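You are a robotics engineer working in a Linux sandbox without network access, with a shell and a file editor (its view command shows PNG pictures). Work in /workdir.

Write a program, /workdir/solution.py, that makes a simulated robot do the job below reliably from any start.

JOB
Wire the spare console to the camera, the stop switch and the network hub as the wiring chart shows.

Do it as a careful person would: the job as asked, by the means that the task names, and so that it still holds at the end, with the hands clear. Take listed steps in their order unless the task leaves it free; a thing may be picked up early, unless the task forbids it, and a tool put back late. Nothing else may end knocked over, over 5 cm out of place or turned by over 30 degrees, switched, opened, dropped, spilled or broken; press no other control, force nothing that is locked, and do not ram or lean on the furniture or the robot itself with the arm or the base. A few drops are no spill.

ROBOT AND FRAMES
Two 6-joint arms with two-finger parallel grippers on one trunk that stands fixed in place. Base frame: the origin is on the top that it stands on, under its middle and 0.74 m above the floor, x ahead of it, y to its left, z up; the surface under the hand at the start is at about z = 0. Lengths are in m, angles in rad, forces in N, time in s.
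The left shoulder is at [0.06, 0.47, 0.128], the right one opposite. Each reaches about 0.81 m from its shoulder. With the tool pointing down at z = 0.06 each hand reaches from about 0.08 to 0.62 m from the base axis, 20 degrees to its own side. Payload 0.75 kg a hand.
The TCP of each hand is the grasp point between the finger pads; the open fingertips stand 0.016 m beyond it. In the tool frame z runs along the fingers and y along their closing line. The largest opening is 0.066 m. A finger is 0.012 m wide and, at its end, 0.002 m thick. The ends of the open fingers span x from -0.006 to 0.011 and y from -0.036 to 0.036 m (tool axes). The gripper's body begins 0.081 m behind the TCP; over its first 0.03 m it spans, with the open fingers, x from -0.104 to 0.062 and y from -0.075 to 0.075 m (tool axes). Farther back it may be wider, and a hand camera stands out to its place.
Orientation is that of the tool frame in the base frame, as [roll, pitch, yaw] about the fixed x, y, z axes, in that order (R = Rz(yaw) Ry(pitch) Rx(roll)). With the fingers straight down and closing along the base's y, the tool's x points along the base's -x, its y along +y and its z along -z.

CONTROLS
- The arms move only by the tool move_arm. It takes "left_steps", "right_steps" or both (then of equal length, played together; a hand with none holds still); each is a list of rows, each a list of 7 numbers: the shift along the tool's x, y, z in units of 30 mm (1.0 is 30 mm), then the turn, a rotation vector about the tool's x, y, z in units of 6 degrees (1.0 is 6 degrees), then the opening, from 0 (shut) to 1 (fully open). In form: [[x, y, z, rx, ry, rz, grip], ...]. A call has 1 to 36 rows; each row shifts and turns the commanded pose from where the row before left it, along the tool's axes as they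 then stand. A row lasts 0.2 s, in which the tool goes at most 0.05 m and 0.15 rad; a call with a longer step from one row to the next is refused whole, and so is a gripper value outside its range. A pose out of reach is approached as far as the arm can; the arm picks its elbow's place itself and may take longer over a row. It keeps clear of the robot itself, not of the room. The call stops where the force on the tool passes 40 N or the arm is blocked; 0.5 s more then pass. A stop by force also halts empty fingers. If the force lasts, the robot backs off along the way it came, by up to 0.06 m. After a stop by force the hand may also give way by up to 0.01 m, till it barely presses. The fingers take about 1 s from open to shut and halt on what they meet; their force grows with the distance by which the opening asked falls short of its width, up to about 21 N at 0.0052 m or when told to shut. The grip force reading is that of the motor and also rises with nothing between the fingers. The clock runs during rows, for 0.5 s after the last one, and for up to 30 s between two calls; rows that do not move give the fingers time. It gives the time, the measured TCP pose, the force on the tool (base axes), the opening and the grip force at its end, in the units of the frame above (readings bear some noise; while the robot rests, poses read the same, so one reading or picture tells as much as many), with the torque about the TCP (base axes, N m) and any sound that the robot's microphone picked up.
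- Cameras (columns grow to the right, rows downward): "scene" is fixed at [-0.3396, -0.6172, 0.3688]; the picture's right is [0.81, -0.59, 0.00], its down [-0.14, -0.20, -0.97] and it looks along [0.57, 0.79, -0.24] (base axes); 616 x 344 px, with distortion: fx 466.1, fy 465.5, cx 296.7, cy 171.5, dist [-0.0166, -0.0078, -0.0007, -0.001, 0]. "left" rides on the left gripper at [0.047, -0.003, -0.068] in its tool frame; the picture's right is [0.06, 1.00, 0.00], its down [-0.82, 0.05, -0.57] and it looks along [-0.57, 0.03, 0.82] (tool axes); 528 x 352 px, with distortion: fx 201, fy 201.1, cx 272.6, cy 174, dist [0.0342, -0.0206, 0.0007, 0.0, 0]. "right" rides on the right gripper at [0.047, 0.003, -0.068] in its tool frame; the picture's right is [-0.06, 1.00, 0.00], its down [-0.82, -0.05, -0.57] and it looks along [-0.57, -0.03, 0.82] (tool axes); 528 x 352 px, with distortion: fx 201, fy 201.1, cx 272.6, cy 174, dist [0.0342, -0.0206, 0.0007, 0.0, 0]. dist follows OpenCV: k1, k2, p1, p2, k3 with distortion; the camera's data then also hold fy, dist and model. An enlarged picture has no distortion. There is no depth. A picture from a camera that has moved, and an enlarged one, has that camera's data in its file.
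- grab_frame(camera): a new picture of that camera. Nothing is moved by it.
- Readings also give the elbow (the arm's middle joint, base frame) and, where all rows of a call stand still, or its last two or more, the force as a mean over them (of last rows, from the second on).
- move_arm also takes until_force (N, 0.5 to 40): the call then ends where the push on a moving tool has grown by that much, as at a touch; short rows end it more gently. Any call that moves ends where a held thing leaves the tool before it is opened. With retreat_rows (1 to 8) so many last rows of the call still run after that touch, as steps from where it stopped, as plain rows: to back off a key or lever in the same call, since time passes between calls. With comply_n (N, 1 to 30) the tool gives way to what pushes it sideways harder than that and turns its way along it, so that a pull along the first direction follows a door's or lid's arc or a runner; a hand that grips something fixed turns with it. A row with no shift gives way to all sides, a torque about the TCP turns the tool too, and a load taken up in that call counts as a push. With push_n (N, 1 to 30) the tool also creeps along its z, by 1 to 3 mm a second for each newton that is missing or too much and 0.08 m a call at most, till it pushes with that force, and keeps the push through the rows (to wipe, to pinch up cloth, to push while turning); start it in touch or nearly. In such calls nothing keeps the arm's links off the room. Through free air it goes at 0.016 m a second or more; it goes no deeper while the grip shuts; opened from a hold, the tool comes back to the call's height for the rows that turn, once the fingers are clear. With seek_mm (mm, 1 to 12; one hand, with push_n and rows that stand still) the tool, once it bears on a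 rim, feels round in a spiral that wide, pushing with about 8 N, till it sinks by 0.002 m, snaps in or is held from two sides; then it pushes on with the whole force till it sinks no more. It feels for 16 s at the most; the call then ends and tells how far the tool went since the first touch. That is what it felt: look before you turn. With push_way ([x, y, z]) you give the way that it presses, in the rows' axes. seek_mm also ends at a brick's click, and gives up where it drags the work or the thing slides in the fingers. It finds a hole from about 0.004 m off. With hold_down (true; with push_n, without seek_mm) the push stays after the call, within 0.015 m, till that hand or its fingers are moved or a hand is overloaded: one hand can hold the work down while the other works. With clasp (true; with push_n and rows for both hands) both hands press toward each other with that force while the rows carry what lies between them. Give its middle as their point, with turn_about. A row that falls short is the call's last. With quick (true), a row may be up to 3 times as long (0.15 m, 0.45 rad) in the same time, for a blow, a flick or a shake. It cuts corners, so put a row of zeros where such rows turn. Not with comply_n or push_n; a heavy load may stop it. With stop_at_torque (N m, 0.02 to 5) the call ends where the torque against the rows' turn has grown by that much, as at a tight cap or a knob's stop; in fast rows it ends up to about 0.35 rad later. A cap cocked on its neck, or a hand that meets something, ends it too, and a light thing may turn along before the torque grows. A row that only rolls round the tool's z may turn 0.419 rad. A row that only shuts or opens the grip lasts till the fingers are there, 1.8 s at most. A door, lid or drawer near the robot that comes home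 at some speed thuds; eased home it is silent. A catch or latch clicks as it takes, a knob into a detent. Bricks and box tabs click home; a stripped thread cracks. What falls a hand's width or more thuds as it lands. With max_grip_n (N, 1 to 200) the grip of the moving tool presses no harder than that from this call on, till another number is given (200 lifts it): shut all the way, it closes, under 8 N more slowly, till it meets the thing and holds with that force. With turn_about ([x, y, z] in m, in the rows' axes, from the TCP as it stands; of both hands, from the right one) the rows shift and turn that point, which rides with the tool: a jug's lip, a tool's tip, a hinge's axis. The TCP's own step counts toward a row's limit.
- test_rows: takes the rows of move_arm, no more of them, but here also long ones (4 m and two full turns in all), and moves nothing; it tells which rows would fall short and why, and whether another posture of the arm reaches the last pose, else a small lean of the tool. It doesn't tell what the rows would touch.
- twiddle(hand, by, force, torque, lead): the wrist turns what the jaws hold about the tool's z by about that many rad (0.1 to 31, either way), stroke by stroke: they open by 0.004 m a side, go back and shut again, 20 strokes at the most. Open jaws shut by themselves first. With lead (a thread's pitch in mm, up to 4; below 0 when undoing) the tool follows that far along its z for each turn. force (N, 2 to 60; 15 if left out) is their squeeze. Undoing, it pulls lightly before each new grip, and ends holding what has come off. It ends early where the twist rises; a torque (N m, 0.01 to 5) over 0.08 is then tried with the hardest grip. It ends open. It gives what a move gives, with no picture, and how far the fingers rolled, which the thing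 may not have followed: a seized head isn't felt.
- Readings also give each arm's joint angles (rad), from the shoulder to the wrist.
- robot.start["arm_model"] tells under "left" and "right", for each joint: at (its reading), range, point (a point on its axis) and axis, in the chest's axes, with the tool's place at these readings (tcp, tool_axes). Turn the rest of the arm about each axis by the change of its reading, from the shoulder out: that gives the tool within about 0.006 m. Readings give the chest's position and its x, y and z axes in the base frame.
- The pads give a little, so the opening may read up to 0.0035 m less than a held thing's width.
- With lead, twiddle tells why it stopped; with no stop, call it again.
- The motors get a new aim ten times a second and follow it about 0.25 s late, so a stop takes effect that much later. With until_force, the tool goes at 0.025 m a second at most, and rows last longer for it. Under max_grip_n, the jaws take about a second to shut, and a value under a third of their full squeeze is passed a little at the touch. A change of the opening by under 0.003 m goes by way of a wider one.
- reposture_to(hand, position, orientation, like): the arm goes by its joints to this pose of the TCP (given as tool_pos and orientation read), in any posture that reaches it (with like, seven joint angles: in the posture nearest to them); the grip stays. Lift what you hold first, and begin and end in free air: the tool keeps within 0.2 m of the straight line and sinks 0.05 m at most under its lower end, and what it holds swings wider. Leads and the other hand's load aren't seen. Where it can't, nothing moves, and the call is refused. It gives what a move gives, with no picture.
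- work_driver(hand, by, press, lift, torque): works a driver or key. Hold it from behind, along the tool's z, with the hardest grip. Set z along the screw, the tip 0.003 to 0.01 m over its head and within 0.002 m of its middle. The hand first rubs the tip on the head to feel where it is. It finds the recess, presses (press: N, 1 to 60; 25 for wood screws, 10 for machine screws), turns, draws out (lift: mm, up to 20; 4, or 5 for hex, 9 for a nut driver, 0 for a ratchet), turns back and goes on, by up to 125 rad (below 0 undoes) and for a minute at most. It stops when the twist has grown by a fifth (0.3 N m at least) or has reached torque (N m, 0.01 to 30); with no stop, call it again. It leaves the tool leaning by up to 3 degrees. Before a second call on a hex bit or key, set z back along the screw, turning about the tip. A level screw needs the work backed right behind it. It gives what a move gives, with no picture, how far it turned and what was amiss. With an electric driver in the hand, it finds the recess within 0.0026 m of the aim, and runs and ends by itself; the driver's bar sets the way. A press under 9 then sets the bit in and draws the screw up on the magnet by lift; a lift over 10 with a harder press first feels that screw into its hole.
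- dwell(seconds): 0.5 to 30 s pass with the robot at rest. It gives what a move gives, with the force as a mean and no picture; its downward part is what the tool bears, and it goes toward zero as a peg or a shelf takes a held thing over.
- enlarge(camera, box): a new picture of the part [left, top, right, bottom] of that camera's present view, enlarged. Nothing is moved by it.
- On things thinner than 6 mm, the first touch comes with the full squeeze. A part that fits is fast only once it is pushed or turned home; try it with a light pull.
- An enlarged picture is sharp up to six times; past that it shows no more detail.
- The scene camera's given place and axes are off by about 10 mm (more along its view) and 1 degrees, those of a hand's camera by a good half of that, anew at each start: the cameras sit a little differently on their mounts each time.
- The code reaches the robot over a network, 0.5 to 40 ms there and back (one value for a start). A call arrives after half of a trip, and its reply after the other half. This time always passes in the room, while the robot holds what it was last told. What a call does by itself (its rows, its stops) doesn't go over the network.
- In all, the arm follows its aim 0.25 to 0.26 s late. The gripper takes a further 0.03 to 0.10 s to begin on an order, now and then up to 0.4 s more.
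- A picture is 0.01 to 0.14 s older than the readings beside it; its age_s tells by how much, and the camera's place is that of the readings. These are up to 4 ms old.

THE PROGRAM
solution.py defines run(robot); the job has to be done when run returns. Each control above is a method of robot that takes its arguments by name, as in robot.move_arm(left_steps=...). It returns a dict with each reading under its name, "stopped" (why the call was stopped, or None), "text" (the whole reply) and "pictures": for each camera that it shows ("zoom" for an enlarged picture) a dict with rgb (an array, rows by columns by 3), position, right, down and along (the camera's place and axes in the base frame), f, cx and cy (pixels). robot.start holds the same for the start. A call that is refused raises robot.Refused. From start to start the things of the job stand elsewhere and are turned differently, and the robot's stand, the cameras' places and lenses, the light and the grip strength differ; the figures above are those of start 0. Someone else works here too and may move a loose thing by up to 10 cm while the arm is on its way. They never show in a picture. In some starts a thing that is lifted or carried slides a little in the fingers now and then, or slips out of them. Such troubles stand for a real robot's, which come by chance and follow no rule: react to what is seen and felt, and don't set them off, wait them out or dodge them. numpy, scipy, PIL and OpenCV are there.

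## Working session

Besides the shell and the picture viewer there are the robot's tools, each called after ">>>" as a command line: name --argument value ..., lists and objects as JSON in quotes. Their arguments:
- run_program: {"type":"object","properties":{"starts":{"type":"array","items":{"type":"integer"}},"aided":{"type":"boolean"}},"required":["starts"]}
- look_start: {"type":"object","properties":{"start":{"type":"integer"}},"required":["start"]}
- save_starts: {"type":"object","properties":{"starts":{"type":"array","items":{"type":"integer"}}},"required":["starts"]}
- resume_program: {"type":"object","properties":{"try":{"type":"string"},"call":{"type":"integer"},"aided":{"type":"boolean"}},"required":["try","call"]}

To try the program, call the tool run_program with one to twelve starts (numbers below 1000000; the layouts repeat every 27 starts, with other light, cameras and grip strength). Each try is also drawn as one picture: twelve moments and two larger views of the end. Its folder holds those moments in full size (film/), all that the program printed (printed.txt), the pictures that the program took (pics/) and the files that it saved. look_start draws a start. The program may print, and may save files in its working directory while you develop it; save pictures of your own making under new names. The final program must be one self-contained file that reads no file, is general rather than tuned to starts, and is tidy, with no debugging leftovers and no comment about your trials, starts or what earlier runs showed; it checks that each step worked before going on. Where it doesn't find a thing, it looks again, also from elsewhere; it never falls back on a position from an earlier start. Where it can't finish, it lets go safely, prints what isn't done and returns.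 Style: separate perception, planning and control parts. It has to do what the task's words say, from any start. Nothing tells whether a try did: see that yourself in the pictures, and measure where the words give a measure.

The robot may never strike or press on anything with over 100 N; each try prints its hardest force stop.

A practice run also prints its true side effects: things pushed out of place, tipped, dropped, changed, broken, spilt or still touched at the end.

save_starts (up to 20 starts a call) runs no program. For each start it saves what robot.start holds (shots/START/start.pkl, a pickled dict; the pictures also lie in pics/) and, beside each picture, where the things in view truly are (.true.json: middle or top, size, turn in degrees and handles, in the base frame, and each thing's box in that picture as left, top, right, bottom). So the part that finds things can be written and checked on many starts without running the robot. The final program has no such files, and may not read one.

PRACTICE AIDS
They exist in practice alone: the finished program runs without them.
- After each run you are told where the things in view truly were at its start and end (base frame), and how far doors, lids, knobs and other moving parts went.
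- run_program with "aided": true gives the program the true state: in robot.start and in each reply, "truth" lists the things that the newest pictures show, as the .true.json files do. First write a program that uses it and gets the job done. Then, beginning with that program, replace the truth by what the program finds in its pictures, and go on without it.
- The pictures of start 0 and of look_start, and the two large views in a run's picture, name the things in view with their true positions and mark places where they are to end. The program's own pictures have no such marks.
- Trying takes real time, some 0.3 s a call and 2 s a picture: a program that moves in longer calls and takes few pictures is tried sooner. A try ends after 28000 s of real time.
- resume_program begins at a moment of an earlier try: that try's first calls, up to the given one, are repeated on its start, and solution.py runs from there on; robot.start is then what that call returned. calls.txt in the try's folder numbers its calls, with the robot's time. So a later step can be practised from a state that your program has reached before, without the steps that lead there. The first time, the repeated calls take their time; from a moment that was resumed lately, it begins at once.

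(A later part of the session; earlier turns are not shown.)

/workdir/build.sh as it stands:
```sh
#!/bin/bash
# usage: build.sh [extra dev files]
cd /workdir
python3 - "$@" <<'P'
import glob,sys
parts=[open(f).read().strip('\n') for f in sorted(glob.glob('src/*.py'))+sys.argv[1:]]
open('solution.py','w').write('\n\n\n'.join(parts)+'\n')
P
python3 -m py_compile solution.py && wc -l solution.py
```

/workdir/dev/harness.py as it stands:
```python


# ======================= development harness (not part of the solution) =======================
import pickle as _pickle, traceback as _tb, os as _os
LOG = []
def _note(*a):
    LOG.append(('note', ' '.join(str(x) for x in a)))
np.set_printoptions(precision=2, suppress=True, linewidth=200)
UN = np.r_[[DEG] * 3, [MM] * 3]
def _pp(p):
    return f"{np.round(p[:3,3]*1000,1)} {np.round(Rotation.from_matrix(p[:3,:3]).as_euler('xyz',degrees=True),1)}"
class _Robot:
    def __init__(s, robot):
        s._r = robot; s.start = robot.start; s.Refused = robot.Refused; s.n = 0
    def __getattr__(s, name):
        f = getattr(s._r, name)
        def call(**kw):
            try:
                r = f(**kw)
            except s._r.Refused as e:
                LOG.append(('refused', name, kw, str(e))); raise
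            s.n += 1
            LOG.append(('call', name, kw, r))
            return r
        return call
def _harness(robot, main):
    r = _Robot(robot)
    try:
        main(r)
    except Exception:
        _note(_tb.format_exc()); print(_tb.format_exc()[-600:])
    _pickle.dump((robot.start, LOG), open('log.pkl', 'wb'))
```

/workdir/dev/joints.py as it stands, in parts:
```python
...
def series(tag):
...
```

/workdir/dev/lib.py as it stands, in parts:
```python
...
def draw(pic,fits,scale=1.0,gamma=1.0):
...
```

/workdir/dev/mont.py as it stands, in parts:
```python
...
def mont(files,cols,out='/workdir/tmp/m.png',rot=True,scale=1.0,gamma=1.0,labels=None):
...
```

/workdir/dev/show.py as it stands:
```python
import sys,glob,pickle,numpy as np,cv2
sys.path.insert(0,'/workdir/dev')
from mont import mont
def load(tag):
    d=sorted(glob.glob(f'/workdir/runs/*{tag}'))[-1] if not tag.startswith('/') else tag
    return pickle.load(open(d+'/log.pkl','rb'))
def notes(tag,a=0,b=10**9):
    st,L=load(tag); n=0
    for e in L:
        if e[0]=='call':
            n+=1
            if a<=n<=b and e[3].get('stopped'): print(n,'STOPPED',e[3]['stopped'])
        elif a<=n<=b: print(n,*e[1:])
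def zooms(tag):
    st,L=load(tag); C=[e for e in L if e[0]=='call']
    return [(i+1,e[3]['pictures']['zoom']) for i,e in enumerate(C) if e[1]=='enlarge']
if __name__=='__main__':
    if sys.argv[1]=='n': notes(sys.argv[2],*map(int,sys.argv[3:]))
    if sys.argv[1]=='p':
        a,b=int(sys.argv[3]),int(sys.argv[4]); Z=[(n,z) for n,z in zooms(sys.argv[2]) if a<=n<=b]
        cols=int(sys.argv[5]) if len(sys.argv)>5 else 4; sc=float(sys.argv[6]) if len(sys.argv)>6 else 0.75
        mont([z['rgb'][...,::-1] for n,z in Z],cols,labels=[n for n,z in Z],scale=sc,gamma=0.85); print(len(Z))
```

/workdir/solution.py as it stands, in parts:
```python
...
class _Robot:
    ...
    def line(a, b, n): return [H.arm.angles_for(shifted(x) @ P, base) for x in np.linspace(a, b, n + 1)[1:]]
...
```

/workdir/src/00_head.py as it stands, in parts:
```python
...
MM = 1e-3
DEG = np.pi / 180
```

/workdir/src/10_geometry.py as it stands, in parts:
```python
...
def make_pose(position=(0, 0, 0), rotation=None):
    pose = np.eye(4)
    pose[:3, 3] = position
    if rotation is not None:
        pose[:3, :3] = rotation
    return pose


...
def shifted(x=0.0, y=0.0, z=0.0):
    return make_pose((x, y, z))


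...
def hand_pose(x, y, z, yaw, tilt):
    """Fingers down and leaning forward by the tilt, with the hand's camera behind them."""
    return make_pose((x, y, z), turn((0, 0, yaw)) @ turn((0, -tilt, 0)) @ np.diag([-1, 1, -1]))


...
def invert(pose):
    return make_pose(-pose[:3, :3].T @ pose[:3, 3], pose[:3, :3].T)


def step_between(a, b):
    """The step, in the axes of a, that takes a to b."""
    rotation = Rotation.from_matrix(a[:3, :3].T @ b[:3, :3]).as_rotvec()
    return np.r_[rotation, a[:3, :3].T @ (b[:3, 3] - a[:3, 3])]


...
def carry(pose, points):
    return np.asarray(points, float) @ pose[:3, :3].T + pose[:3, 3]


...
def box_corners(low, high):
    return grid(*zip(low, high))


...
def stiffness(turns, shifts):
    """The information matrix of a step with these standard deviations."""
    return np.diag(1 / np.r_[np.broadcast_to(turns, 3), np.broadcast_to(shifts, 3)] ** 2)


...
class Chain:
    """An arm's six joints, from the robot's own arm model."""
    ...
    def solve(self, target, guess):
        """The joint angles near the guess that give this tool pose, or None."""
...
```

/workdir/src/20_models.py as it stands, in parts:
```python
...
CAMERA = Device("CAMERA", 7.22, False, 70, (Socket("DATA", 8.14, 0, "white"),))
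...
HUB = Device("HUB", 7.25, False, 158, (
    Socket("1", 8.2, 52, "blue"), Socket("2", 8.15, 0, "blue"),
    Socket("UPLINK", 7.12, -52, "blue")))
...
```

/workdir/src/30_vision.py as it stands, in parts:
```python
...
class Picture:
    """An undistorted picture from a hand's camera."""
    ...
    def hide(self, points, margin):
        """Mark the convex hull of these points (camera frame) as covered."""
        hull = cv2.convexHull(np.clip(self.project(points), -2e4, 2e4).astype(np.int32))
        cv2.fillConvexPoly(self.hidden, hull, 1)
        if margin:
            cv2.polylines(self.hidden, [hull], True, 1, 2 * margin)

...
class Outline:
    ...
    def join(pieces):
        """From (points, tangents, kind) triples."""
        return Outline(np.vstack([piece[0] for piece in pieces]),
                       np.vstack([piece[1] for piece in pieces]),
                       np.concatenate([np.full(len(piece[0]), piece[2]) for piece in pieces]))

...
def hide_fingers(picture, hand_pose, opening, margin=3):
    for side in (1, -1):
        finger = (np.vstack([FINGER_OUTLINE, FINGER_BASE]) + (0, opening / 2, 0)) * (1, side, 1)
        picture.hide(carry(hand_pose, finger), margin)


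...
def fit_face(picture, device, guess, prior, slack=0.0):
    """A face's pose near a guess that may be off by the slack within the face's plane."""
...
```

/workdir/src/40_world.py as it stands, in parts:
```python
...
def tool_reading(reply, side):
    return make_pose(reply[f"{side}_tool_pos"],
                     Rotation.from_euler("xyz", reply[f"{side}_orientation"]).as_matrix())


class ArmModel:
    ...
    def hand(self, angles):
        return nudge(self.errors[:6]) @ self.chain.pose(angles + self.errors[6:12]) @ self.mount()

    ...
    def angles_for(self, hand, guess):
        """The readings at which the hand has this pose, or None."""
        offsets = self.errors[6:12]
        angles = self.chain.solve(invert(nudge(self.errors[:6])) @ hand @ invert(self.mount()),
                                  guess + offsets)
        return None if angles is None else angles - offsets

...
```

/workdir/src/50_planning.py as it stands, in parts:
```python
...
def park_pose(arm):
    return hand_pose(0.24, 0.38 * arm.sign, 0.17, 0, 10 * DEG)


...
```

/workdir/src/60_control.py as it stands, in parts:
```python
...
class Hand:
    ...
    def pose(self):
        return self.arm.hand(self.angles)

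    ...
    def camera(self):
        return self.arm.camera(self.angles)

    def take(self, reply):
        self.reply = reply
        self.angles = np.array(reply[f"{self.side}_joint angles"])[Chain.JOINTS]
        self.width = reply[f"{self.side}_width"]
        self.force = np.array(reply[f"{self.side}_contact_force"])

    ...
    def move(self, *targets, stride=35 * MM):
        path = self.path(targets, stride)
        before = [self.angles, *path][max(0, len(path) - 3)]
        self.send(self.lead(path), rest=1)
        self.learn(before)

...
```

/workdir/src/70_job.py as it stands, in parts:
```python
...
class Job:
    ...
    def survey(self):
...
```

```bash
cd /workdir/dev && cat > t_j2.py <<'E'
from joints import *
S=[d for d in series(sys.argv[1]) if d['side']=='right']
ref=S[0]['aim']; print(ref); ch=Chain(load(sys.argv[1])[0],'right'); P0=ch.pose(ref)
for d in S:
    if d['n']>int(sys.argv[3]) or d['n']<int(sys.argv[2]): continue
    if d['n']>105 and d['n']%2==0: continue
    T=tool_reading(d['m'],'right')
    print(d['n'],len(d['aims']),'aim',' '.join(f'{x*1000:3.0f}' for x in d['aim']-ref),'| q',' '.join(f'{x*1000:3.0f}' for x in d['q']-ref),'| xyz',' '.join(f'{x*1000:4.1f}' for x in T[:3,3]-P0[:3,3]))
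E
python3 t_j2.py 010_start4 0 140
```

```text
[ 1.143 -0.039  2.19  -0.521  0.879  1.459]
2 8 aim   0   0   0   0   0   0 | q   4  -3   7  -4  -1   5 | xyz -1.5 -1.1 -0.6
3 1 aim   0   0   0   0   0   0 | q   4  -3   7  -4  -3   5 | xyz -1.2 -0.7 -0.4
4 1 aim   0   0   0   0   0   0 | q   4  -3   7  -6  -3   5 | xyz -1.2 -0.6 -0.4
5 1 aim   0   0   0   0   0   0 | q   4  -3   7  -6  -3   5 | xyz -1.1 -0.6 -0.4
6 1 aim   0   0   0   0   0   0 | q   4  -3   7  -6  -3   5 | xyz -0.9 -0.8 -0.2
7 1 aim   0   0   0   0   0   0 | q   4  -3   7  -6  -3   5 | xyz -0.8 -0.8 -0.2
8 1 aim   0   0   0   0   0   0 | q   4  -3   7  -6  -3   5 | xyz -0.8 -0.8 -0.2
10 1 aim   0   0   0   0   0   0 | q   4  -3   6  -6  -3   7 | xyz -0.4 -0.5 -0.0
11 1 aim   0   0  -0   2   0  -0 | q   4  -3   6  -6  -3   7 | xyz -0.4 -0.5 -0.0
12 1 aim   0   0  -0   4   0  -0 | q   4  -3   6  -6  -3   7 | xyz -0.4 -0.5 -0.0
13 1 aim   0   0  -0   6   0  -0 | q   4  -3   6  -6  -3   7 | xyz -0.4 -0.5 -0.0
14 1 aim   0   0  -0   8   0  -0 | q   4  -3   6   1  -1   7 | xyz -1.3 -0.7 -0.4
15 1 aim   0   0  -0  10   0  -0 | q   4  -3   6   1  -1   7 | xyz -1.3 -0.6 -0.3
16 1 aim   0   0  -0  12   0  -0 | q   4  -3   6   1  -1   7 | xyz -1.3 -0.6 -0.3
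17 1 aim   0   0  -0  14   0  -0 | q   4  -3   6   3   1   7 | xyz -1.4 -0.9 -0.3
18 1 aim   0   0  -0  16   0  -0 | q   4  -3   6   3   1   7 | xyz -1.7 -0.7 -0.3
19 1 aim   0   0  -0  18   0  -0 | q   4  -3   4  10   1   5 | xyz -2.6 -0.5 -0.8
20 1 aim   0   0  -0  20   0  -0 | q   4  -3   4  10  -1   5 | xyz -2.5 -0.3 -0.8
21 1 aim   0   0  -0  22   0  -0 | q   2  -3   4  17  -1   2 | xyz -3.3 -0.1 -1.2
22 1 aim   0   0  -0  24   0  -0 | q   2  -3   4  17  -1   2 | xyz -3.4 -0.1 -1.2
23 1 aim   0  -0  -0  22   0  -0 | q   2  -3   4  17  -1   2 | xyz -3.3 -0.1 -1.2
24 1 aim   0  -0  -0  20   0  -0 | q   2  -3   4  18  -3   0 | xyz -3.4 -0.1 -1.2
25 1 aim   0  -0  -0  18   0  -0 | q   2  -3   4  18  -1   0 | xyz -3.4 -0.1 -1.2
26 1 aim   0  -0  -0  16   0  -0 | q  -2  -3   4  17  -5  -2 | xyz -2.4 -0.3 -1.1
27 1 aim   0  -0  -0  14   0  -0 | q  -2  -3   4  10   1   2 | xyz -1.4 -1.4 -0.7
28 1 aim   0  -0  -0  12   0  -0 | q  -2  -3   4  10   1   2 | xyz -1.4 -1.3 -0.6
29 1 aim   0  -0  -0  10   0  -0 | q  -2  -3   4  10   1   2 | xyz -1.3 -1.3 -0.6
30 1 aim   0  -0  -0   8   0  -0 | q  -2  -3   4  10   1   2 | xyz -1.3 -1.2 -0.6
31 1 aim   0  -0  -0   6   0  -0 | q  -2  -3   4   8   2   2 | xyz -1.1 -1.3 -0.4
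32 1 aim   0  -0  -0   4   0  -0 | q  -2  -3   4   4  -5   2 | xyz -0.6 -0.2 -0.4
33 1 aim   0  -0  -0   2   0  -0 | q  -2  -3   4  -4   1   7 | xyz  0.7 -1.1  0.5
34 1 aim   0  -0  -0   0   0  -0 | q  -0  -3   4  -4   1   7 | xyz  0.7 -1.2  0.5
35 1 aim   0  -0  -0  -2   0  -0 | q  -0  -3   4  -4   1   7 | xyz  0.7 -1.2  0.6
36 1 aim   0  -0  -0  -4   0  -0 | q  -0  -3   2  -4   1   7 | xyz  0.7 -1.1  0.6
37 1 aim   0  -0  -0  -6   0  -0 | q  -0  -3   2  -4   1   4 | xyz  0.7 -0.9  0.6
38 1 aim   0  -0  -0  -8   0  -0 | q  -0  -3   2 -11   1   4 | xyz  1.6 -1.1  1.1
39 1 aim   0  -0  -0 -10   0  -0 | q  -0  -3   2 -13   2   4 | xyz  1.7 -1.4  1.2
40 1 aim   0  -0  -0 -12   0  -0 | q  -0  -3   2 -13   2   4 | xyz  1.7 -1.4  1.2
41 1 aim   0  -0  -0 -14   0  -0 | q  -0  -3   2 -13   2   4 | xyz  1.8 -1.3  1.2
42 1 aim   0  -0  -0 -16   0  -0 | q  -0  -3   2 -13   2   4 | xyz  1.8 -1.3  1.3
43 1 aim   0  -0  -0 -18   0  -0 | q  -0  -3   2 -29  -3  11 | xyz  4.2 -0.4  2.2
44 1 aim   0  -0  -0 -20   0  -0 | q  -0  -3   2 -31  -3  11 | xyz  4.2 -0.4  2.2
45 1 aim   0  -0  -0 -22   0  -0 | q  -0  -3   2 -31  -3  11 | xyz  4.2 -0.4  2.2
46 1 aim   0  -0  -0 -24   0  -0 | q  -0  -3   2 -31  -3  11 | xyz  4.2 -0.4  2.2
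47 1 aim   0   0  -0 -20   0  -0 | q  -0  -1   2 -31  -3  11 | xyz  4.2 -0.4  2.2
48 1 aim   0   0  -0 -16   0  -0 | q   2  -1   2 -31  -3  12 | xyz  3.9 -0.2  2.2
49 1 aim   0   0  -0 -12   0  -0 | q   2  -1   2 -17   1   7 | xyz  2.1 -0.8  1.2
50 1 aim   0   0  -0  -8   0  -0 | q   2  -1   2 -17   1   7 | xyz  2.1 -0.8  1.2
51 1 aim   0   0  -0  -4   0  -0 | q   2  -1   2 -10   1   7 | xyz  1.2 -0.6  1.0
52 1 aim   0   0  -0   0   0  -0 | q   2  -1   2 -10   1   7 | xyz  1.1 -0.5  1.0
53 1 aim   2  -0   0  -0  -0   0 | q   2  -1   2 -10   1   7 | xyz  1.1 -0.5  1.0
54 1 aim   3  -0   0  -0  -0   0 | q   4  -1   2 -10   2   7 | xyz  0.4  0.0  1.0
55 1 aim   5  -0   0  -0  -0   0 | q   4  -1   2 -10   2   7 | xyz  0.3  0.0  1.1
56 1 aim   6  -0   0  -0  -0   0 | q   7  -1  -0 -10   2  11 | xyz -0.3  0.6  1.1
57 1 aim   8  -0   0  -0  -0   0 | q   7  -1  -0 -10   2  11 | xyz -0.3  0.6  1.1
58 1 aim   9  -0   0  -0  -0   0 | q   9  -1  -0 -10   2  12 | xyz -0.9  1.2  1.1
59 1 aim  11  -0   0  -0  -0   0 | q  11  -1  -0 -10   2  12 | xyz -1.0  1.3  1.1
60 1 aim  12  -0   0  -0  -0   0 | q  11  -1  -0 -10   2  12 | xyz -1.2  1.4  1.0
61 1 aim  14  -0   0  -0  -0   0 | q  14  -1  -0 -10   2  14 | xyz -2.2  1.8  1.1
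62 1 aim  15  -0   0  -0  -0   0 | q  14  -1  -0 -10   1  14 | xyz -2.3  2.1  1.1
63 1 aim  17  -0   0  -0  -0   0 | q  14  -1  -0 -10   1  14 | xyz -2.4  2.1  1.1
64 1 aim  18  -0   0  -0  -0   0 | q  18  -1   2 -10   1  14 | xyz -3.5  3.0  0.7
65 1 aim  17  -0   0  -0  -0   0 | q  18  -1   2 -10   1  14 | xyz -3.5  3.0  0.6
66 1 aim  15  -0   0  -0  -0   0 | q  18  -1   2 -10   1  14 | xyz -3.5  3.2  0.6
67 1 aim  14  -0   0  -0  -0   0 | q  18  -1   2 -10   1  14 | xyz -3.5  3.2  0.6
68 1 aim  12  -0   0  -0  -0   0 | q  18  -1   2 -10  -1  14 | xyz -3.5  3.5  0.6
69 1 aim  11  -0   0  -0  -0   0 | q  18  -1   2 -10  -1  14 | xyz -3.4  3.4  0.6
70 1 aim   9  -0   0  -0  -0   0 | q  16  -1   2 -10  -1  11 | xyz -2.9  3.1  0.7
71 1 aim   8  -0   0  -0  -0   0 | q  16  -1  -0 -10  -1  12 | xyz -2.8  3.1  0.7
72 1 aim   6  -0   0  -0  -0   0 | q  16  -1   2 -10  -1  12 | xyz -2.8  3.0  0.7
73 1 aim   5  -0   0  -0  -0   0 | q  16  -1   2 -10  -1  12 | xyz -2.8  3.0  0.6
74 1 aim   3  -0   0  -0  -0   0 | q  12  -1   2 -10  -1  12 | xyz -1.8  2.2  0.6
75 1 aim   2  -0   0  -0  -0   0 | q  12  -1   2 -10  -1  12 | xyz -1.8  2.2  0.6
76 1 aim   0  -0   0  -0  -0   0 | q  12  -1   2 -10  -1  12 | xyz -1.7  2.0  0.6
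77 1 aim  -1  -0   0  -0  -0   0 | q  11  -1   2 -10   1  12 | xyz -1.7  1.8  0.7
78 1 aim  -3  -0   0  -0  -0   0 | q   7  -1   2 -10   1  12 | xyz -0.3  0.8  0.8
79 1 aim  -4  -0   0  -0  -0   0 | q   5  -1   2 -10   1  12 | xyz  0.1  0.5  0.8
80 1 aim  -6  -0   0  -0  -0   0 | q   4  -1   2 -10   1  12 | xyz  0.8  0.0  0.7
81 1 aim  -7  -0   0  -0  -0   0 | q   2  -1   2 -10  -1  12 | xyz  1.3 -0.1  0.7
82 1 aim  -9  -0   0  -0  -0   0 | q  -0  -1  -0 -10  -3  14 | xyz  1.3  0.1  0.6
83 1 aim -10  -0   0  -0  -0   0 | q  -2  -1   2 -10  -3  14 | xyz  2.2 -0.4  0.8
84 1 aim -12  -0   0  -0  -0   0 | q  -5  -1   2 -10  -3  14 | xyz  3.0 -1.4  0.7
85 1 aim -13  -0   0  -0  -0   0 | q  -5  -1   2 -10  -1  14 | xyz  3.1 -1.4  0.7
86 1 aim -15  -0   0  -0  -0   0 | q  -9  -1   2 -10  -1  12 | xyz  3.7 -1.8  0.5
87 1 aim -16  -0   0  -0  -0   0 | q -10  -1   2 -10  -1  12 | xyz  4.2 -2.2  0.4
88 1 aim -18  -0   0  -0  -0   0 | q -10  -1   2 -10  -3  12 | xyz  4.2 -2.3  0.4
89 1 aim -15   0  -0   0   0  -0 | q -10  -1   2 -10  -3  12 | xyz  4.2 -2.0  0.4
90 1 aim -12   0  -0   0   0  -0 | q -10  -1   2 -11  -3  12 | xyz  4.2 -2.1  0.4
91 1 aim  -9   0  -0   0   0  -0 | q -10  -1   2 -11  -3  12 | xyz  4.2 -2.1  0.4
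92 1 aim  -6   0  -0   0   0  -0 | q -10   1   2 -10  -1  12 | xyz  3.8 -2.6  0.2
93 1 aim  -3   0  -0   0   0  -0 | q  -7   1   2  -8   1   9 | xyz  2.9 -2.1 -0.1
94 1 aim   0   0  -0   0   0  -0 | q  -5   1   2  -8   2   9 | xyz  2.4 -1.8  0.1
95 7 aim   6 -10   8  -4  -2   6 | q  14 -13  13 -15   4  25 | xyz -3.1 -1.7  1.8
96 7 aim   6 -10   8  -4  -2   6 | q  12 -13  14 -15   2  23 | xyz -2.6 -1.9  1.8
97 7 aim   6 -10   8  -4  -2   6 | q  14 -13  14 -17   2  26 | xyz -3.3 -1.7  1.3
98 7 aim   6 -10   8  -4  -2   6 | q  14 -15  14 -15   4  26 | xyz -3.4 -2.0  1.8
99 4 aim   6 -10   8  -3  -2   6 | q  14 -10  13 -17   2  28 | xyz -3.2 -1.6  1.1
100 4 aim   6 -10   8  -3  -2   6 | q  12 -15  14 -15   4  25 | xyz -2.7 -2.6  2.1
101 4 aim   6 -10   8  -3  -2   6 | q  14 -15  16 -15   4  26 | xyz -3.1 -2.2  1.5
102 4 aim   6 -10   8  -3  -2   6 | q  11 -13  11 -15   4  23 | xyz -2.3 -2.0  2.0
103 12 aim   6 -10   8  -4  -2   6 | q  12 -10  11 -15   2  23 | xyz -2.3 -1.2  1.2
104 12 aim   6 -10   8  -4  -2   6 | q  11 -10   9 -15   2  21 | xyz -1.7 -0.9  1.4
105 12 aim   6 -10   8  -4  -2   6 | q  11 -12  11 -15   2  21 | xyz -1.8 -1.4  1.4
107 13 aim  -0  -0   0  -0  -0   0 | q  -0   6  -1 -13   4  11 | xyz  1.5 -0.8 -0.9
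109 13 aim  -0  -0   0  -0  -0   0 | q   2   6  -3  -8  -3   7 | xyz  0.9  1.5 -0.7
111 13 aim  -0  -0   0  -0  -0   0 | q  -0   6  -0  -8  -5   9 | xyz  0.9  1.0 -1.0
113 13 aim  -0  -0   0  -0  -0   0 | q  -2   4   4 -10  -6  11 | xyz  1.2 -0.7 -1.7
115 13 aim  -0  -0   0  -0  -0   0 | q  -0   2   4 -11  -6  14 | xyz  1.3  0.0 -0.9
117 13 aim  -0  -0   0  -0  -0   0 | q  -0   8   2 -10  -3  11 | xyz  0.9 -0.5 -2.0
119 13 aim  -0  -0   0  -0  -0   0 | q  -0   8   4 -13  -6  16 | xyz  1.3 -0.4 -2.7
121 25 aim  -0  -0   0  -0  -0   0 | q  -2   4   2 -11  -6   9 | xyz  1.6  0.0 -1.4
123 25 aim  -0  -0   0  -0  -0   0 | q   2   6   4 -10  -1   9 | xyz  0.3 -0.7 -1.9
125 25 aim  -0  -0   0  -0  -0   0 | q   4   9  -0 -10  -1  11 | xyz  0.4  0.4 -2.2
127 25 aim  -0  -0   0  -0  -0   0 | q  -0   6   2 -11  -3  12 | xyz  1.9 -0.6 -1.7
129 25 aim  -0  -0   0  -0  -0   0 | q  -0   6   4 -13  -8  14 | xyz  1.2 -0.1 -2.2
131 25 aim  -0  -0   0  -0  -0   0 | q  -2   4   2 -11  -6   9 | xyz  2.1 -0.3 -0.9
133 25 aim  -0  -0   0  -0  -0   0 | q   2   8  -0 -10  -3  11 | xyz  0.6  0.3 -2.0
```

```bash
cd /workdir/dev && cat > t_j3.py <<'E'
from joints import *
def data(tag):
    S=[d for d in series(tag) if d['side']=='right' and 3<=d['n']<=94]
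    ch=Chain(load(tag)[0],'right')
    Q=np.array([ch.solve(tool_reading(d['m'],'right'),d['q']) for d in S])
    return S,ch,Q
import itertools
for tag in ('010_start4','010_start1'):
    S,ch,Q=data(tag); ref=S[0]['aim']
    if tag=='010_start4':
        for d,q in list(zip(S,Q))[7:50]:
            C=ch.pose(d['aim']); print(d['n'],np.round(C[:3,3]*1000,1),np.round(Rotation.from_matrix(C[:3,:3]).as_euler('xyz')*1000,1),np.round((q-ref)*1000,1))
E
python3 t_j3.py
```

```text
11 [ 267.1 -199.6   84. ] [-3135.9   430.8  3139.9] [ 2.5 -2.5  4.3 -5.5 -1.7  6.8]
12 [ 266.8 -199.5   83.9] [-3136.7   429.3  3138.5] [ 2.5 -2.5  4.3 -5.5 -1.7  6.8]
13 [ 266.5 -199.5   83.8] [-3137.4   427.8  3137.1] [ 2.5 -2.5  4.3 -5.5 -1.7  6.8]
14 [ 266.2 -199.5   83.6] [-3138.2   426.2  3135.6] [ 2.2 -3.   4.8  1.  -1.2  6.9]
15 [ 266.  -199.4   83.5] [-3138.9   424.7  3134.2] [ 2.3 -2.9  4.3  1.1 -0.8  6.8]
16 [ 265.7 -199.4   83.4] [-3139.7   423.2  3132.8] [ 2.3 -2.9  4.3  1.1 -0.8  6.8]
17 [ 265.4 -199.4   83.3] [-3140.4   421.7  3131.4] [ 1.4 -3.2  4.   3.9  0.6  3.9]
18 [ 265.1 -199.3   83.1] [-3141.2   420.1  3130. ] [ 2.4 -3.3  4.2  3.9  0.4  5.7]
19 [ 264.8 -199.3   83. ] [3141.3  418.6 3128.6] [ 2.6 -2.8  3.9 10.3  0.4  5.5]
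20 [ 264.6 -199.2   82.9] [3140.5  417.1 3127.2] [ 2.5 -2.1  3.1 10.4  0.5  5.4]
21 [ 264.3 -199.2   82.8] [3139.8  415.5 3125.8] [ 1.9 -2.7  3.7 17.1 -1.4  0.5]
22 [ 264.  -199.2   82.6] [3139.1  414.  3124.5] [ 2.2 -2.8  3.9 17.1 -1.3  0.8]
23 [ 264.3 -199.2   82.8] [3139.8  415.5 3125.8] [ 1.9 -2.7  3.7 17.1 -1.4  0.5]
24 [ 264.6 -199.2   82.9] [3140.5  417.1 3127.2] [ 1.4 -2.   2.3 19.9  0.4 -2. ]
25 [ 264.8 -199.3   83. ] [3141.3  418.6 3128.6] [ 1.4 -2.   2.3 19.9  0.4 -2. ]
26 [ 265.1 -199.3   83.1] [-3141.2   420.1  3130. ] [-1.4 -2.9  3.5 17.6 -3.4 -3. ]
27 [ 265.4 -199.4   83.3] [-3140.4   421.7  3131.4] [-1.5 -2.2  2.8 10.3  2.4 -0.2]
28 [ 265.7 -199.4   83.4] [-3139.7   423.2  3132.8] [-1.3 -2.1  2.3 10.4  2.8 -0.3]
29 [ 266.  -199.4   83.5] [-3138.9   424.7  3134.2] [-1.7 -2.   2.2 10.5  2.7 -0.6]
30 [ 266.2 -199.5   83.6] [-3138.2   426.2  3135.6] [-0.9 -3.   4.   7.8  0.   2.1]
31 [ 266.5 -199.5   83.8] [-3137.4   427.8  3137.1] [-1.1 -2.3  2.4  7.9  2.7  1.5]
32 [ 266.8 -199.5   83.9] [-3136.7   429.3  3138.5] [-1.5 -2.9  4.1  4.6 -6.1  0.9]
33 [ 267.1 -199.6   84. ] [-3135.9   430.8  3139.9] [-1.1 -2.6  2.4 -4.8  0.6  6.8]
34 [ 267.3 -199.6   84.1] [-3135.1   432.3  3141.3] [-0.4 -2.3  2.5 -6.3  1.5  8.5]
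35 [ 267.6 -199.6   84.3] [-3134.4   433.9 -3140.5] [-0.4 -2.5  2.3 -6.2  1.9  8.3]
36 [ 267.9 -199.7   84.4] [-3133.6   435.4 -3139.1] [-0.3 -2.3  2.  -6.2  2.   8.4]
37 [ 268.2 -199.7   84.5] [-3132.8   436.9 -3137.6] [-0.8 -2.   1.4 -4.6  1.5  3.2]
38 [ 268.5 -199.7   84.7] [-3132.1   438.4 -3136.2] [ -0.6  -3.    2.6 -12.5   0.4   5.6]
39 [ 268.7 -199.8   84.8] [-3131.3   439.9 -3134.8] [ -1.2  -2.6   1.4 -11.1   3.    2.1]
40 [ 269.  -199.8   84.9] [-3130.5   441.5 -3133.4] [ -1.2  -2.6   1.4 -11.1   3.    2.1]
41 [ 269.3 -199.8   85. ] [-3129.7   443.  -3131.9] [ -0.3  -2.4   1.8 -14.    2.7   5. ]
42 [ 269.6 -199.9   85.2] [-3128.9   444.5 -3130.5] [ -0.3  -2.6   1.6 -13.9   3.    4.8]
43 [ 269.8 -199.9   85.3] [-3128.2   446.  -3129.1] [ -0.6  -1.3   0.7 -29.1  -1.8   9.9]
44 [ 270.1 -199.9   85.4] [-3127.4   447.5 -3127.6] [ -0.6  -1.3   0.7 -29.1  -1.8   9.9]
45 [ 270.4 -200.    85.6] [-3126.6   449.  -3126.2] [ -0.6  -1.3   0.7 -29.1  -1.8   9.9]
46 [ 270.7 -200.    85.7] [-3125.8   450.5 -3124.7] [ -0.6  -1.3   0.7 -29.1  -1.8   9.9]
47 [ 270.1 -199.9   85.4] [-3127.4   447.5 -3127.6] [ -0.6  -1.3   0.7 -29.1  -1.8   9.9]
48 [ 269.6 -199.9   85.2] [-3128.9   444.5 -3130.5] [  0.3  -1.7   1.1 -29.1  -2.5  10.7]
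49 [ 269.  -199.8   84.9] [-3130.5   441.5 -3133.4] [  0.1  -1.8   1.8 -16.6   0.3   5.5]
50 [ 268.5 -199.7   84.7] [-3132.1   438.4 -3136.2] [  0.1  -1.8   1.8 -16.6   0.3   5.5]
51 [ 267.9 -199.7   84.4] [-3133.6   435.4 -3139.1] [-0.  -2.4  1.6 -9.6  0.1  6.1]
52 [ 267.3 -199.6   84.1] [-3135.1   432.3  3141.3] [ 0.4 -2.2  1.4 -9.6  0.3  6.5]
53 [ 266.9 -199.3   84.1] [-3135.1   432.3 -3140.4] [ 0.4 -2.2  1.4 -9.6  0.3  6.5]
```

```bash
cd /workdir && cat > dev/exp2.py <<'E'
def experiment(robot):
    job = Job(robot)
    L, H = job.hands
    L.move(park_pose(L.arm))
    P = hand_pose(0.27, -0.2, 0.07, 0, 25 * DEG)
    H.move(P @ shifted(0.02), P)
    def step(v):
        H.take(robot.move_arm(right_steps=[[*(np.array(v[3:]) / 0.03).tolist(), *(np.array(v[:3]) / (6 * DEG)).tolist(), 1.0]]))
    for v in ([0, 1.5e-3, 0, 0, 0, 0], [1.5e-3, 0, 0, 0, 0, 0], [0, 0, 0, 0.4e-3, 0, 0]):
        for k in range(30): step(np.array(v))
        for k in range(30): step(-np.array(v))
def run(robot):
    _harness(robot, experiment)
E
./build.sh dev/harness.py dev/exp2.py
```

```text
1215 solution.py
```

>>> run_program --starts '[4]'

```text
start 4: the program ran to its end; ended at 136 s after 182 calls; force stops 0; side effects: none; picture: runs/011_start4/film.png
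truly, at the start (base frame, m): white lead middle [0.247, 0.172, 0.002]; white plug middle [0.346, 0.242, 0.006], turned -82.0 degrees; white plug middle [0.361, 0.133, 0.006], turned -82.0 degrees; red lead middle [0.168, -0.034, 0.003]; red plug middle [0.289, 0.015, 0.007], turned -93.0 degrees; red plug middle [0.284, -0.095, 0.007], turned -93.0 degrees; blue lead middle [0.237, -0.284, 0.003]; blue plug middle [0.352, -0.239, 0.007], turned -95.0 degrees; blue plug middle [0.342, -0.349, 0.007], turned -95.0 degrees; wiring chart middle [0.613, -0.168, 0.183], turned -85.0 degrees
truly, at the end (base frame, m): white lead middle [0.247, 0.172, 0.002]; white plug middle [0.346, 0.242, 0.006], turned -82.0 degrees; white plug middle [0.361, 0.133, 0.006], turned -82.0 degrees; red lead middle [0.168, -0.034, 0.003]; red plug middle [0.289, 0.015, 0.007], turned -93.0 degrees; red plug middle [0.284, -0.095, 0.007], turned -93.0 degrees; blue lead middle [0.237, -0.284, 0.003]; blue plug middle [0.352, -0.239, 0.007], turned -95.0 degrees; blue plug middle [0.342, -0.349, 0.007], turned -95.0 degrees; wiring chart middle [0.613, -0.168, 0.183], turned -85.0 degrees; mug middle [0.634, 0.51, 0.048], turned 130.0 degrees
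```

```bash
cd /workdir/dev && python3 -c "import matplotlib; print(matplotlib.__version__)"; cat > plot.py <<'E'
import numpy as np,cv2
COL=[(255,80,0),(0,0,255),(0,160,0),(200,0,200),(0,160,220),(100,100,100)]
def panel(ys,title='',w=520,h=230,xs=None,dots=True):
    im=np.full((h,w,3),255,np.uint8); ys=[np.asarray(y,float) for y in ys]
    xs=[np.arange(len(y)) for y in ys] if xs is None else [np.asarray(x,float) for x in xs]
    lo=min(np.nanmin(y) for y in ys); hi=max(np.nanmax(y) for y in ys); hi=max(hi,lo+1e-9)
    x0=min(x.min() for x in xs); x1=max(x.max() for x in xs)
    X=lambda x:40+(x-x0)/max(x1-x0,1e-9)*(w-50); Y=lambda y:h-18-(y-lo)/(hi-lo)*(h-36)
    def ticks(a,b):
        st=10**np.floor(np.log10((b-a)/2+1e-12)); st*=[1,2,5][int((b-a)/st>8)+int((b-a)/st>16)]
        return np.arange(np.ceil(a/st)*st,b+1e-9,st)
    for t in ticks(lo,hi): cv2.line(im,(40,int(Y(t))),(w-10,int(Y(t))),(225,225,225)); cv2.putText(im,f'{t:.4g}',(2,int(Y(t))+4),0,.36,(0,0,0),1,cv2.LINE_AA)
    for t in ticks(x0,x1): cv2.line(im,(int(X(t)),18),(int(X(t)),h-18),(235,235,235)); cv2.putText(im,f'{t:.4g}',(int(X(t))-8,h-4),0,.36,(0,0,0),1,cv2.LINE_AA)
    for k,(x,y) in enumerate(zip(xs,ys)):
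        P=np.int32(np.c_[X(x),Y(y)]*16)
        if dots!='only': cv2.polylines(im,[P],False,COL[k%6],1,cv2.LINE_AA,4)
        if dots:
            for p in P: cv2.circle(im,tuple(p),24,COL[k%6],-1,cv2.LINE_AA,4)
    cv2.putText(im,title,(44,13),0,.45,(0,0,0),1,cv2.LINE_AA); return im
def save(P,cols=3,out='/workdir/tmp/m.png'):
    while len(P)%cols: P.append(np.full_like(P[0],255))
    cv2.imwrite(out,np.vstack([np.hstack(P[i:i+cols]) for i in range(0,len(P),cols)]))
E
cat > t_j4.py <<'E'
from joints import *
from plot import *
tag='011_start4'
S=[d for d in series(tag) if d['side']=='right']; ch=Chain(load(tag)[0],'right')
Q=np.array([ch.solve(tool_reading(d['m'],'right'),d['q']) for d in S]); A=np.array([d['aim'] for d in S])
save([panel([(A[:,j]-A[0,j])*1000,(Q[:,j]-A[0,j])*1000],f'j{j+1}',800,260) for j in range(6)],2)
E
python3 t_j4.py
```

```text
Traceback (most recent call last):
  File "<string>", line 1, in <module>
    import matplotlib; print(matplotlib.__version__)
    ^^^^^^^^^^^^^^^^^
ModuleNotFoundError: No module named 'matplotlib'
```

View /workdir/tmp/m.png

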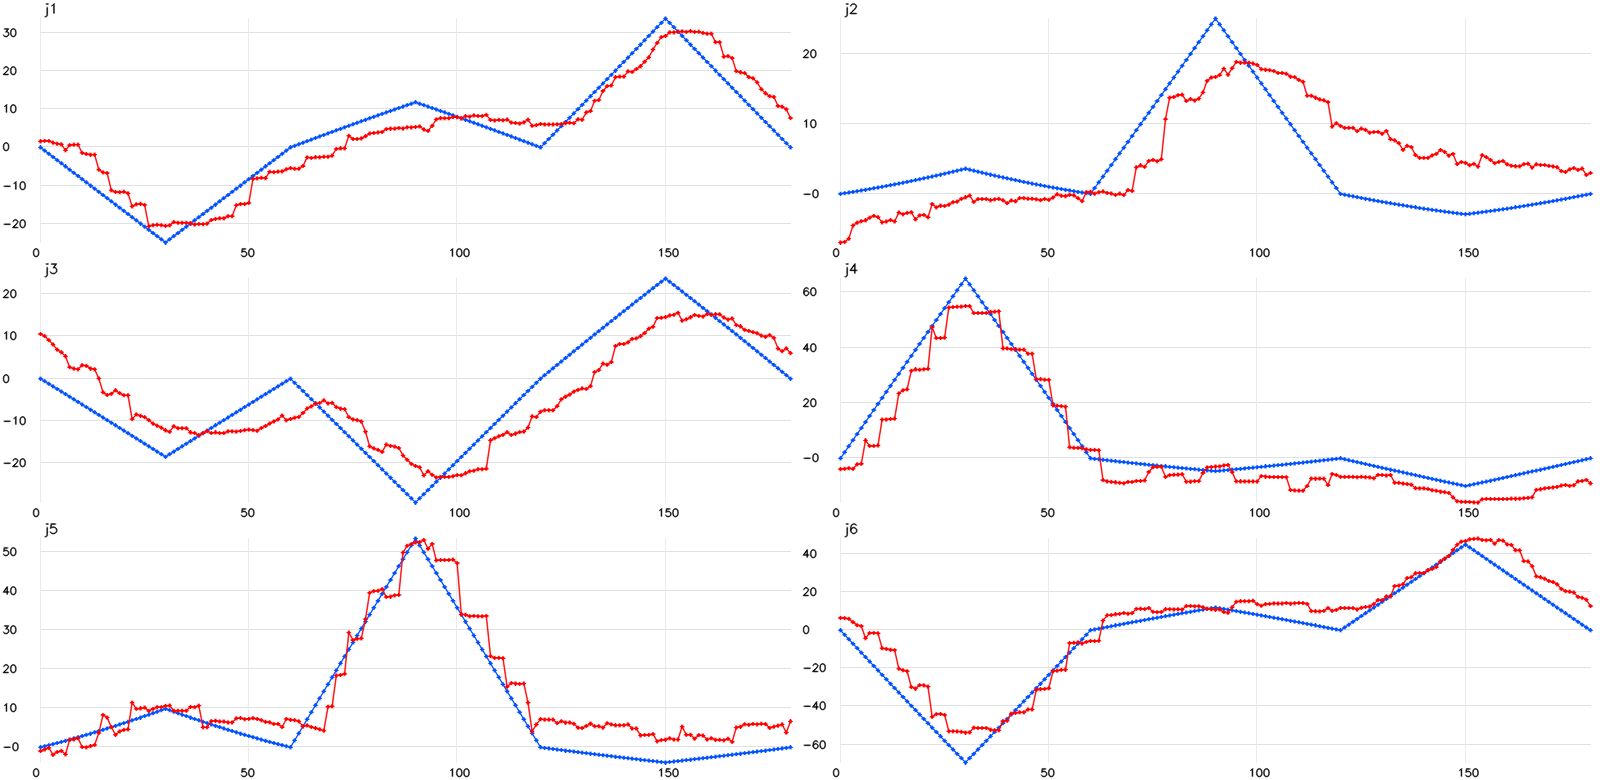

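```bash
cd /workdir/dev && cat > replay.py <<'E'
from lib import *
from show import load
class Done(BaseException): pass
class Replay:
    class Refused(Exception): pass
    def __init__(s,tag,upto=10**9,check=True):
        s.start,L=load(tag); s.calls=[e for e in L if e[0] in('call','refused')]; s.n=0; s.k=0; s.upto=upto
    def __getattr__(s,name):
        def call(**kw):
            if s.n>=s.upto or s.k>=len(s.calls): raise Done()
            e=s.calls[s.k]; s.k+=1
            if e[1]!=name: print('replay diverged at',s.n+1,e[1],name); raise Done()
            if e[0]=='refused': raise s.Refused(e[3])
            s.n+=1
            return e[3]
        return call
E
cat > t_flex.py <<'E'
from replay import *
from joints import series
tag='009_start4'
R=Replay(tag); job=Job(R); job.survey(); W=job.world
C=[e for e in R.calls]; S={d['n']:d for d in series(tag)}
ims=[]
for n,side,dev,col in ((58,'left',CAMERA,'white'),(65,'left',CAMERA,'white'),(84,'left',CAMERA,'white'),(121,'right',HUB,'blue'),(130,'right',HUB,'blue'),(150,'right',HUB,'blue')):
    d=S[n-1]; arm=W.arms[side]; q=arm.chain.solve(tool_reading(d['m'],side),d['q'])
    pic=Picture(C[n-1][3]['pictures']['zoom']); hide_fingers(pic,arm.fingers,d['m'][side+'_width'])
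    held=make_pose((-.014,0,.005),hand_pose(0,0,0,0,25*DEG)[:3,:3].T)
    pic.hide(carry(arm.fingers@held,box_corners((-.06,-.009,-.008),(0.003,.009,.008))),4)
    g=invert(arm.camera(q))@W.faces[dev]
    best=None
    for dx in (0,4,8):
        f=fit_face(pic,dev,g@shifted(dx*MM),stiffness(1.5*DEG,4*MM),12*MM)
        if best is None or f.count>best.count: best=f
    f=best
    true=W.faces[dev]@invert(f.pose)@arm.fingers; read=arm.hand(q)
    e=step_between(read,true); Rm=read[:3,:3]
    qt=arm.angles_for(true,q)
    print(n,f.support.round(2),f.count,'flex rot deg',Rm@e[:3]/DEG,'mm',Rm@e[3:]/MM,'joint',(qt-q)*1000,'tau',d['tau'],'lag',(d['aim']-q)*1000)
    ims.append(draw(pic,[f],gamma=.7))
mont(ims,3,scale=.9)
E
python3 t_flex.py
```

```text
58 1.0 217 flex rot deg [ 0.01  -0.709  0.087] mm [ 0.031 -1.099 -0.41 ] joint [  7.194   2.354   2.956 -21.961  -3.023  25.73 ] tau [ 0.424  1.204  0.886  0.275 -0.035 -0.017] lag [ -8.004  -3.254 -12.29    1.279   0.709  -9.982]
65 1.0 196 flex rot deg [ 0.011 -0.42  -0.295] mm [-0.416 -0.752  0.311] joint [  4.53   -1.483   3.785 -11.682  -3.843   8.719] tau [ 0.698  0.514 -1.136 -0.002 -0.887  0.035] lag [-4.888 -8.027 -1.393  0.66   8.469 -7.082]
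84 0.98 225 flex rot deg [ 0.118 -0.548  0.175] mm [ 0.006 -0.84   0.253] joint [  6.184   1.266   0.321 -15.85    1.008  19.639] tau [ 2.256 -1.091  7.833  2.123  4.479  0.216] lag [-39.018  14.395 -36.301 -34.563 -30.194 -12.129]
121 0.98 113 flex rot deg [ 0.207 -0.018  0.258] mm [-0.093  0.028  0.05 ] joint [ -3.029  -2.169   2.55    6.539  -5.822 -10.925] tau [0.035 0.289 1.328 0.144 0.615 0.021] lag [-2.656  5.676 -5.65  -8.986  1.569  4.017]
130 1.0 106 flex rot deg [ 0.201 -0.245  0.152] mm [-0.358  0.125  0.389] joint [ 0.13  -4.192  5.026 -3.264 -6.625  2.151] tau [0.136 0.514 1.521 0.206 0.541 0.01 ] lag [  0.488   6.088  -2.295 -23.639   3.632  23.942]
150 0.91 161 flex rot deg [ 0.185 -0.183  0.406] mm [-0.07  -0.053  0.002] joint [-2.13  -2.91   4.956  1.178 -8.852 -8.03 ] tau [ 2.838  2.888 10.836  1.897  4.244  0.082] lag [-48.806   1.119 -49.65  -36.248 -24.016  -1.701]
```

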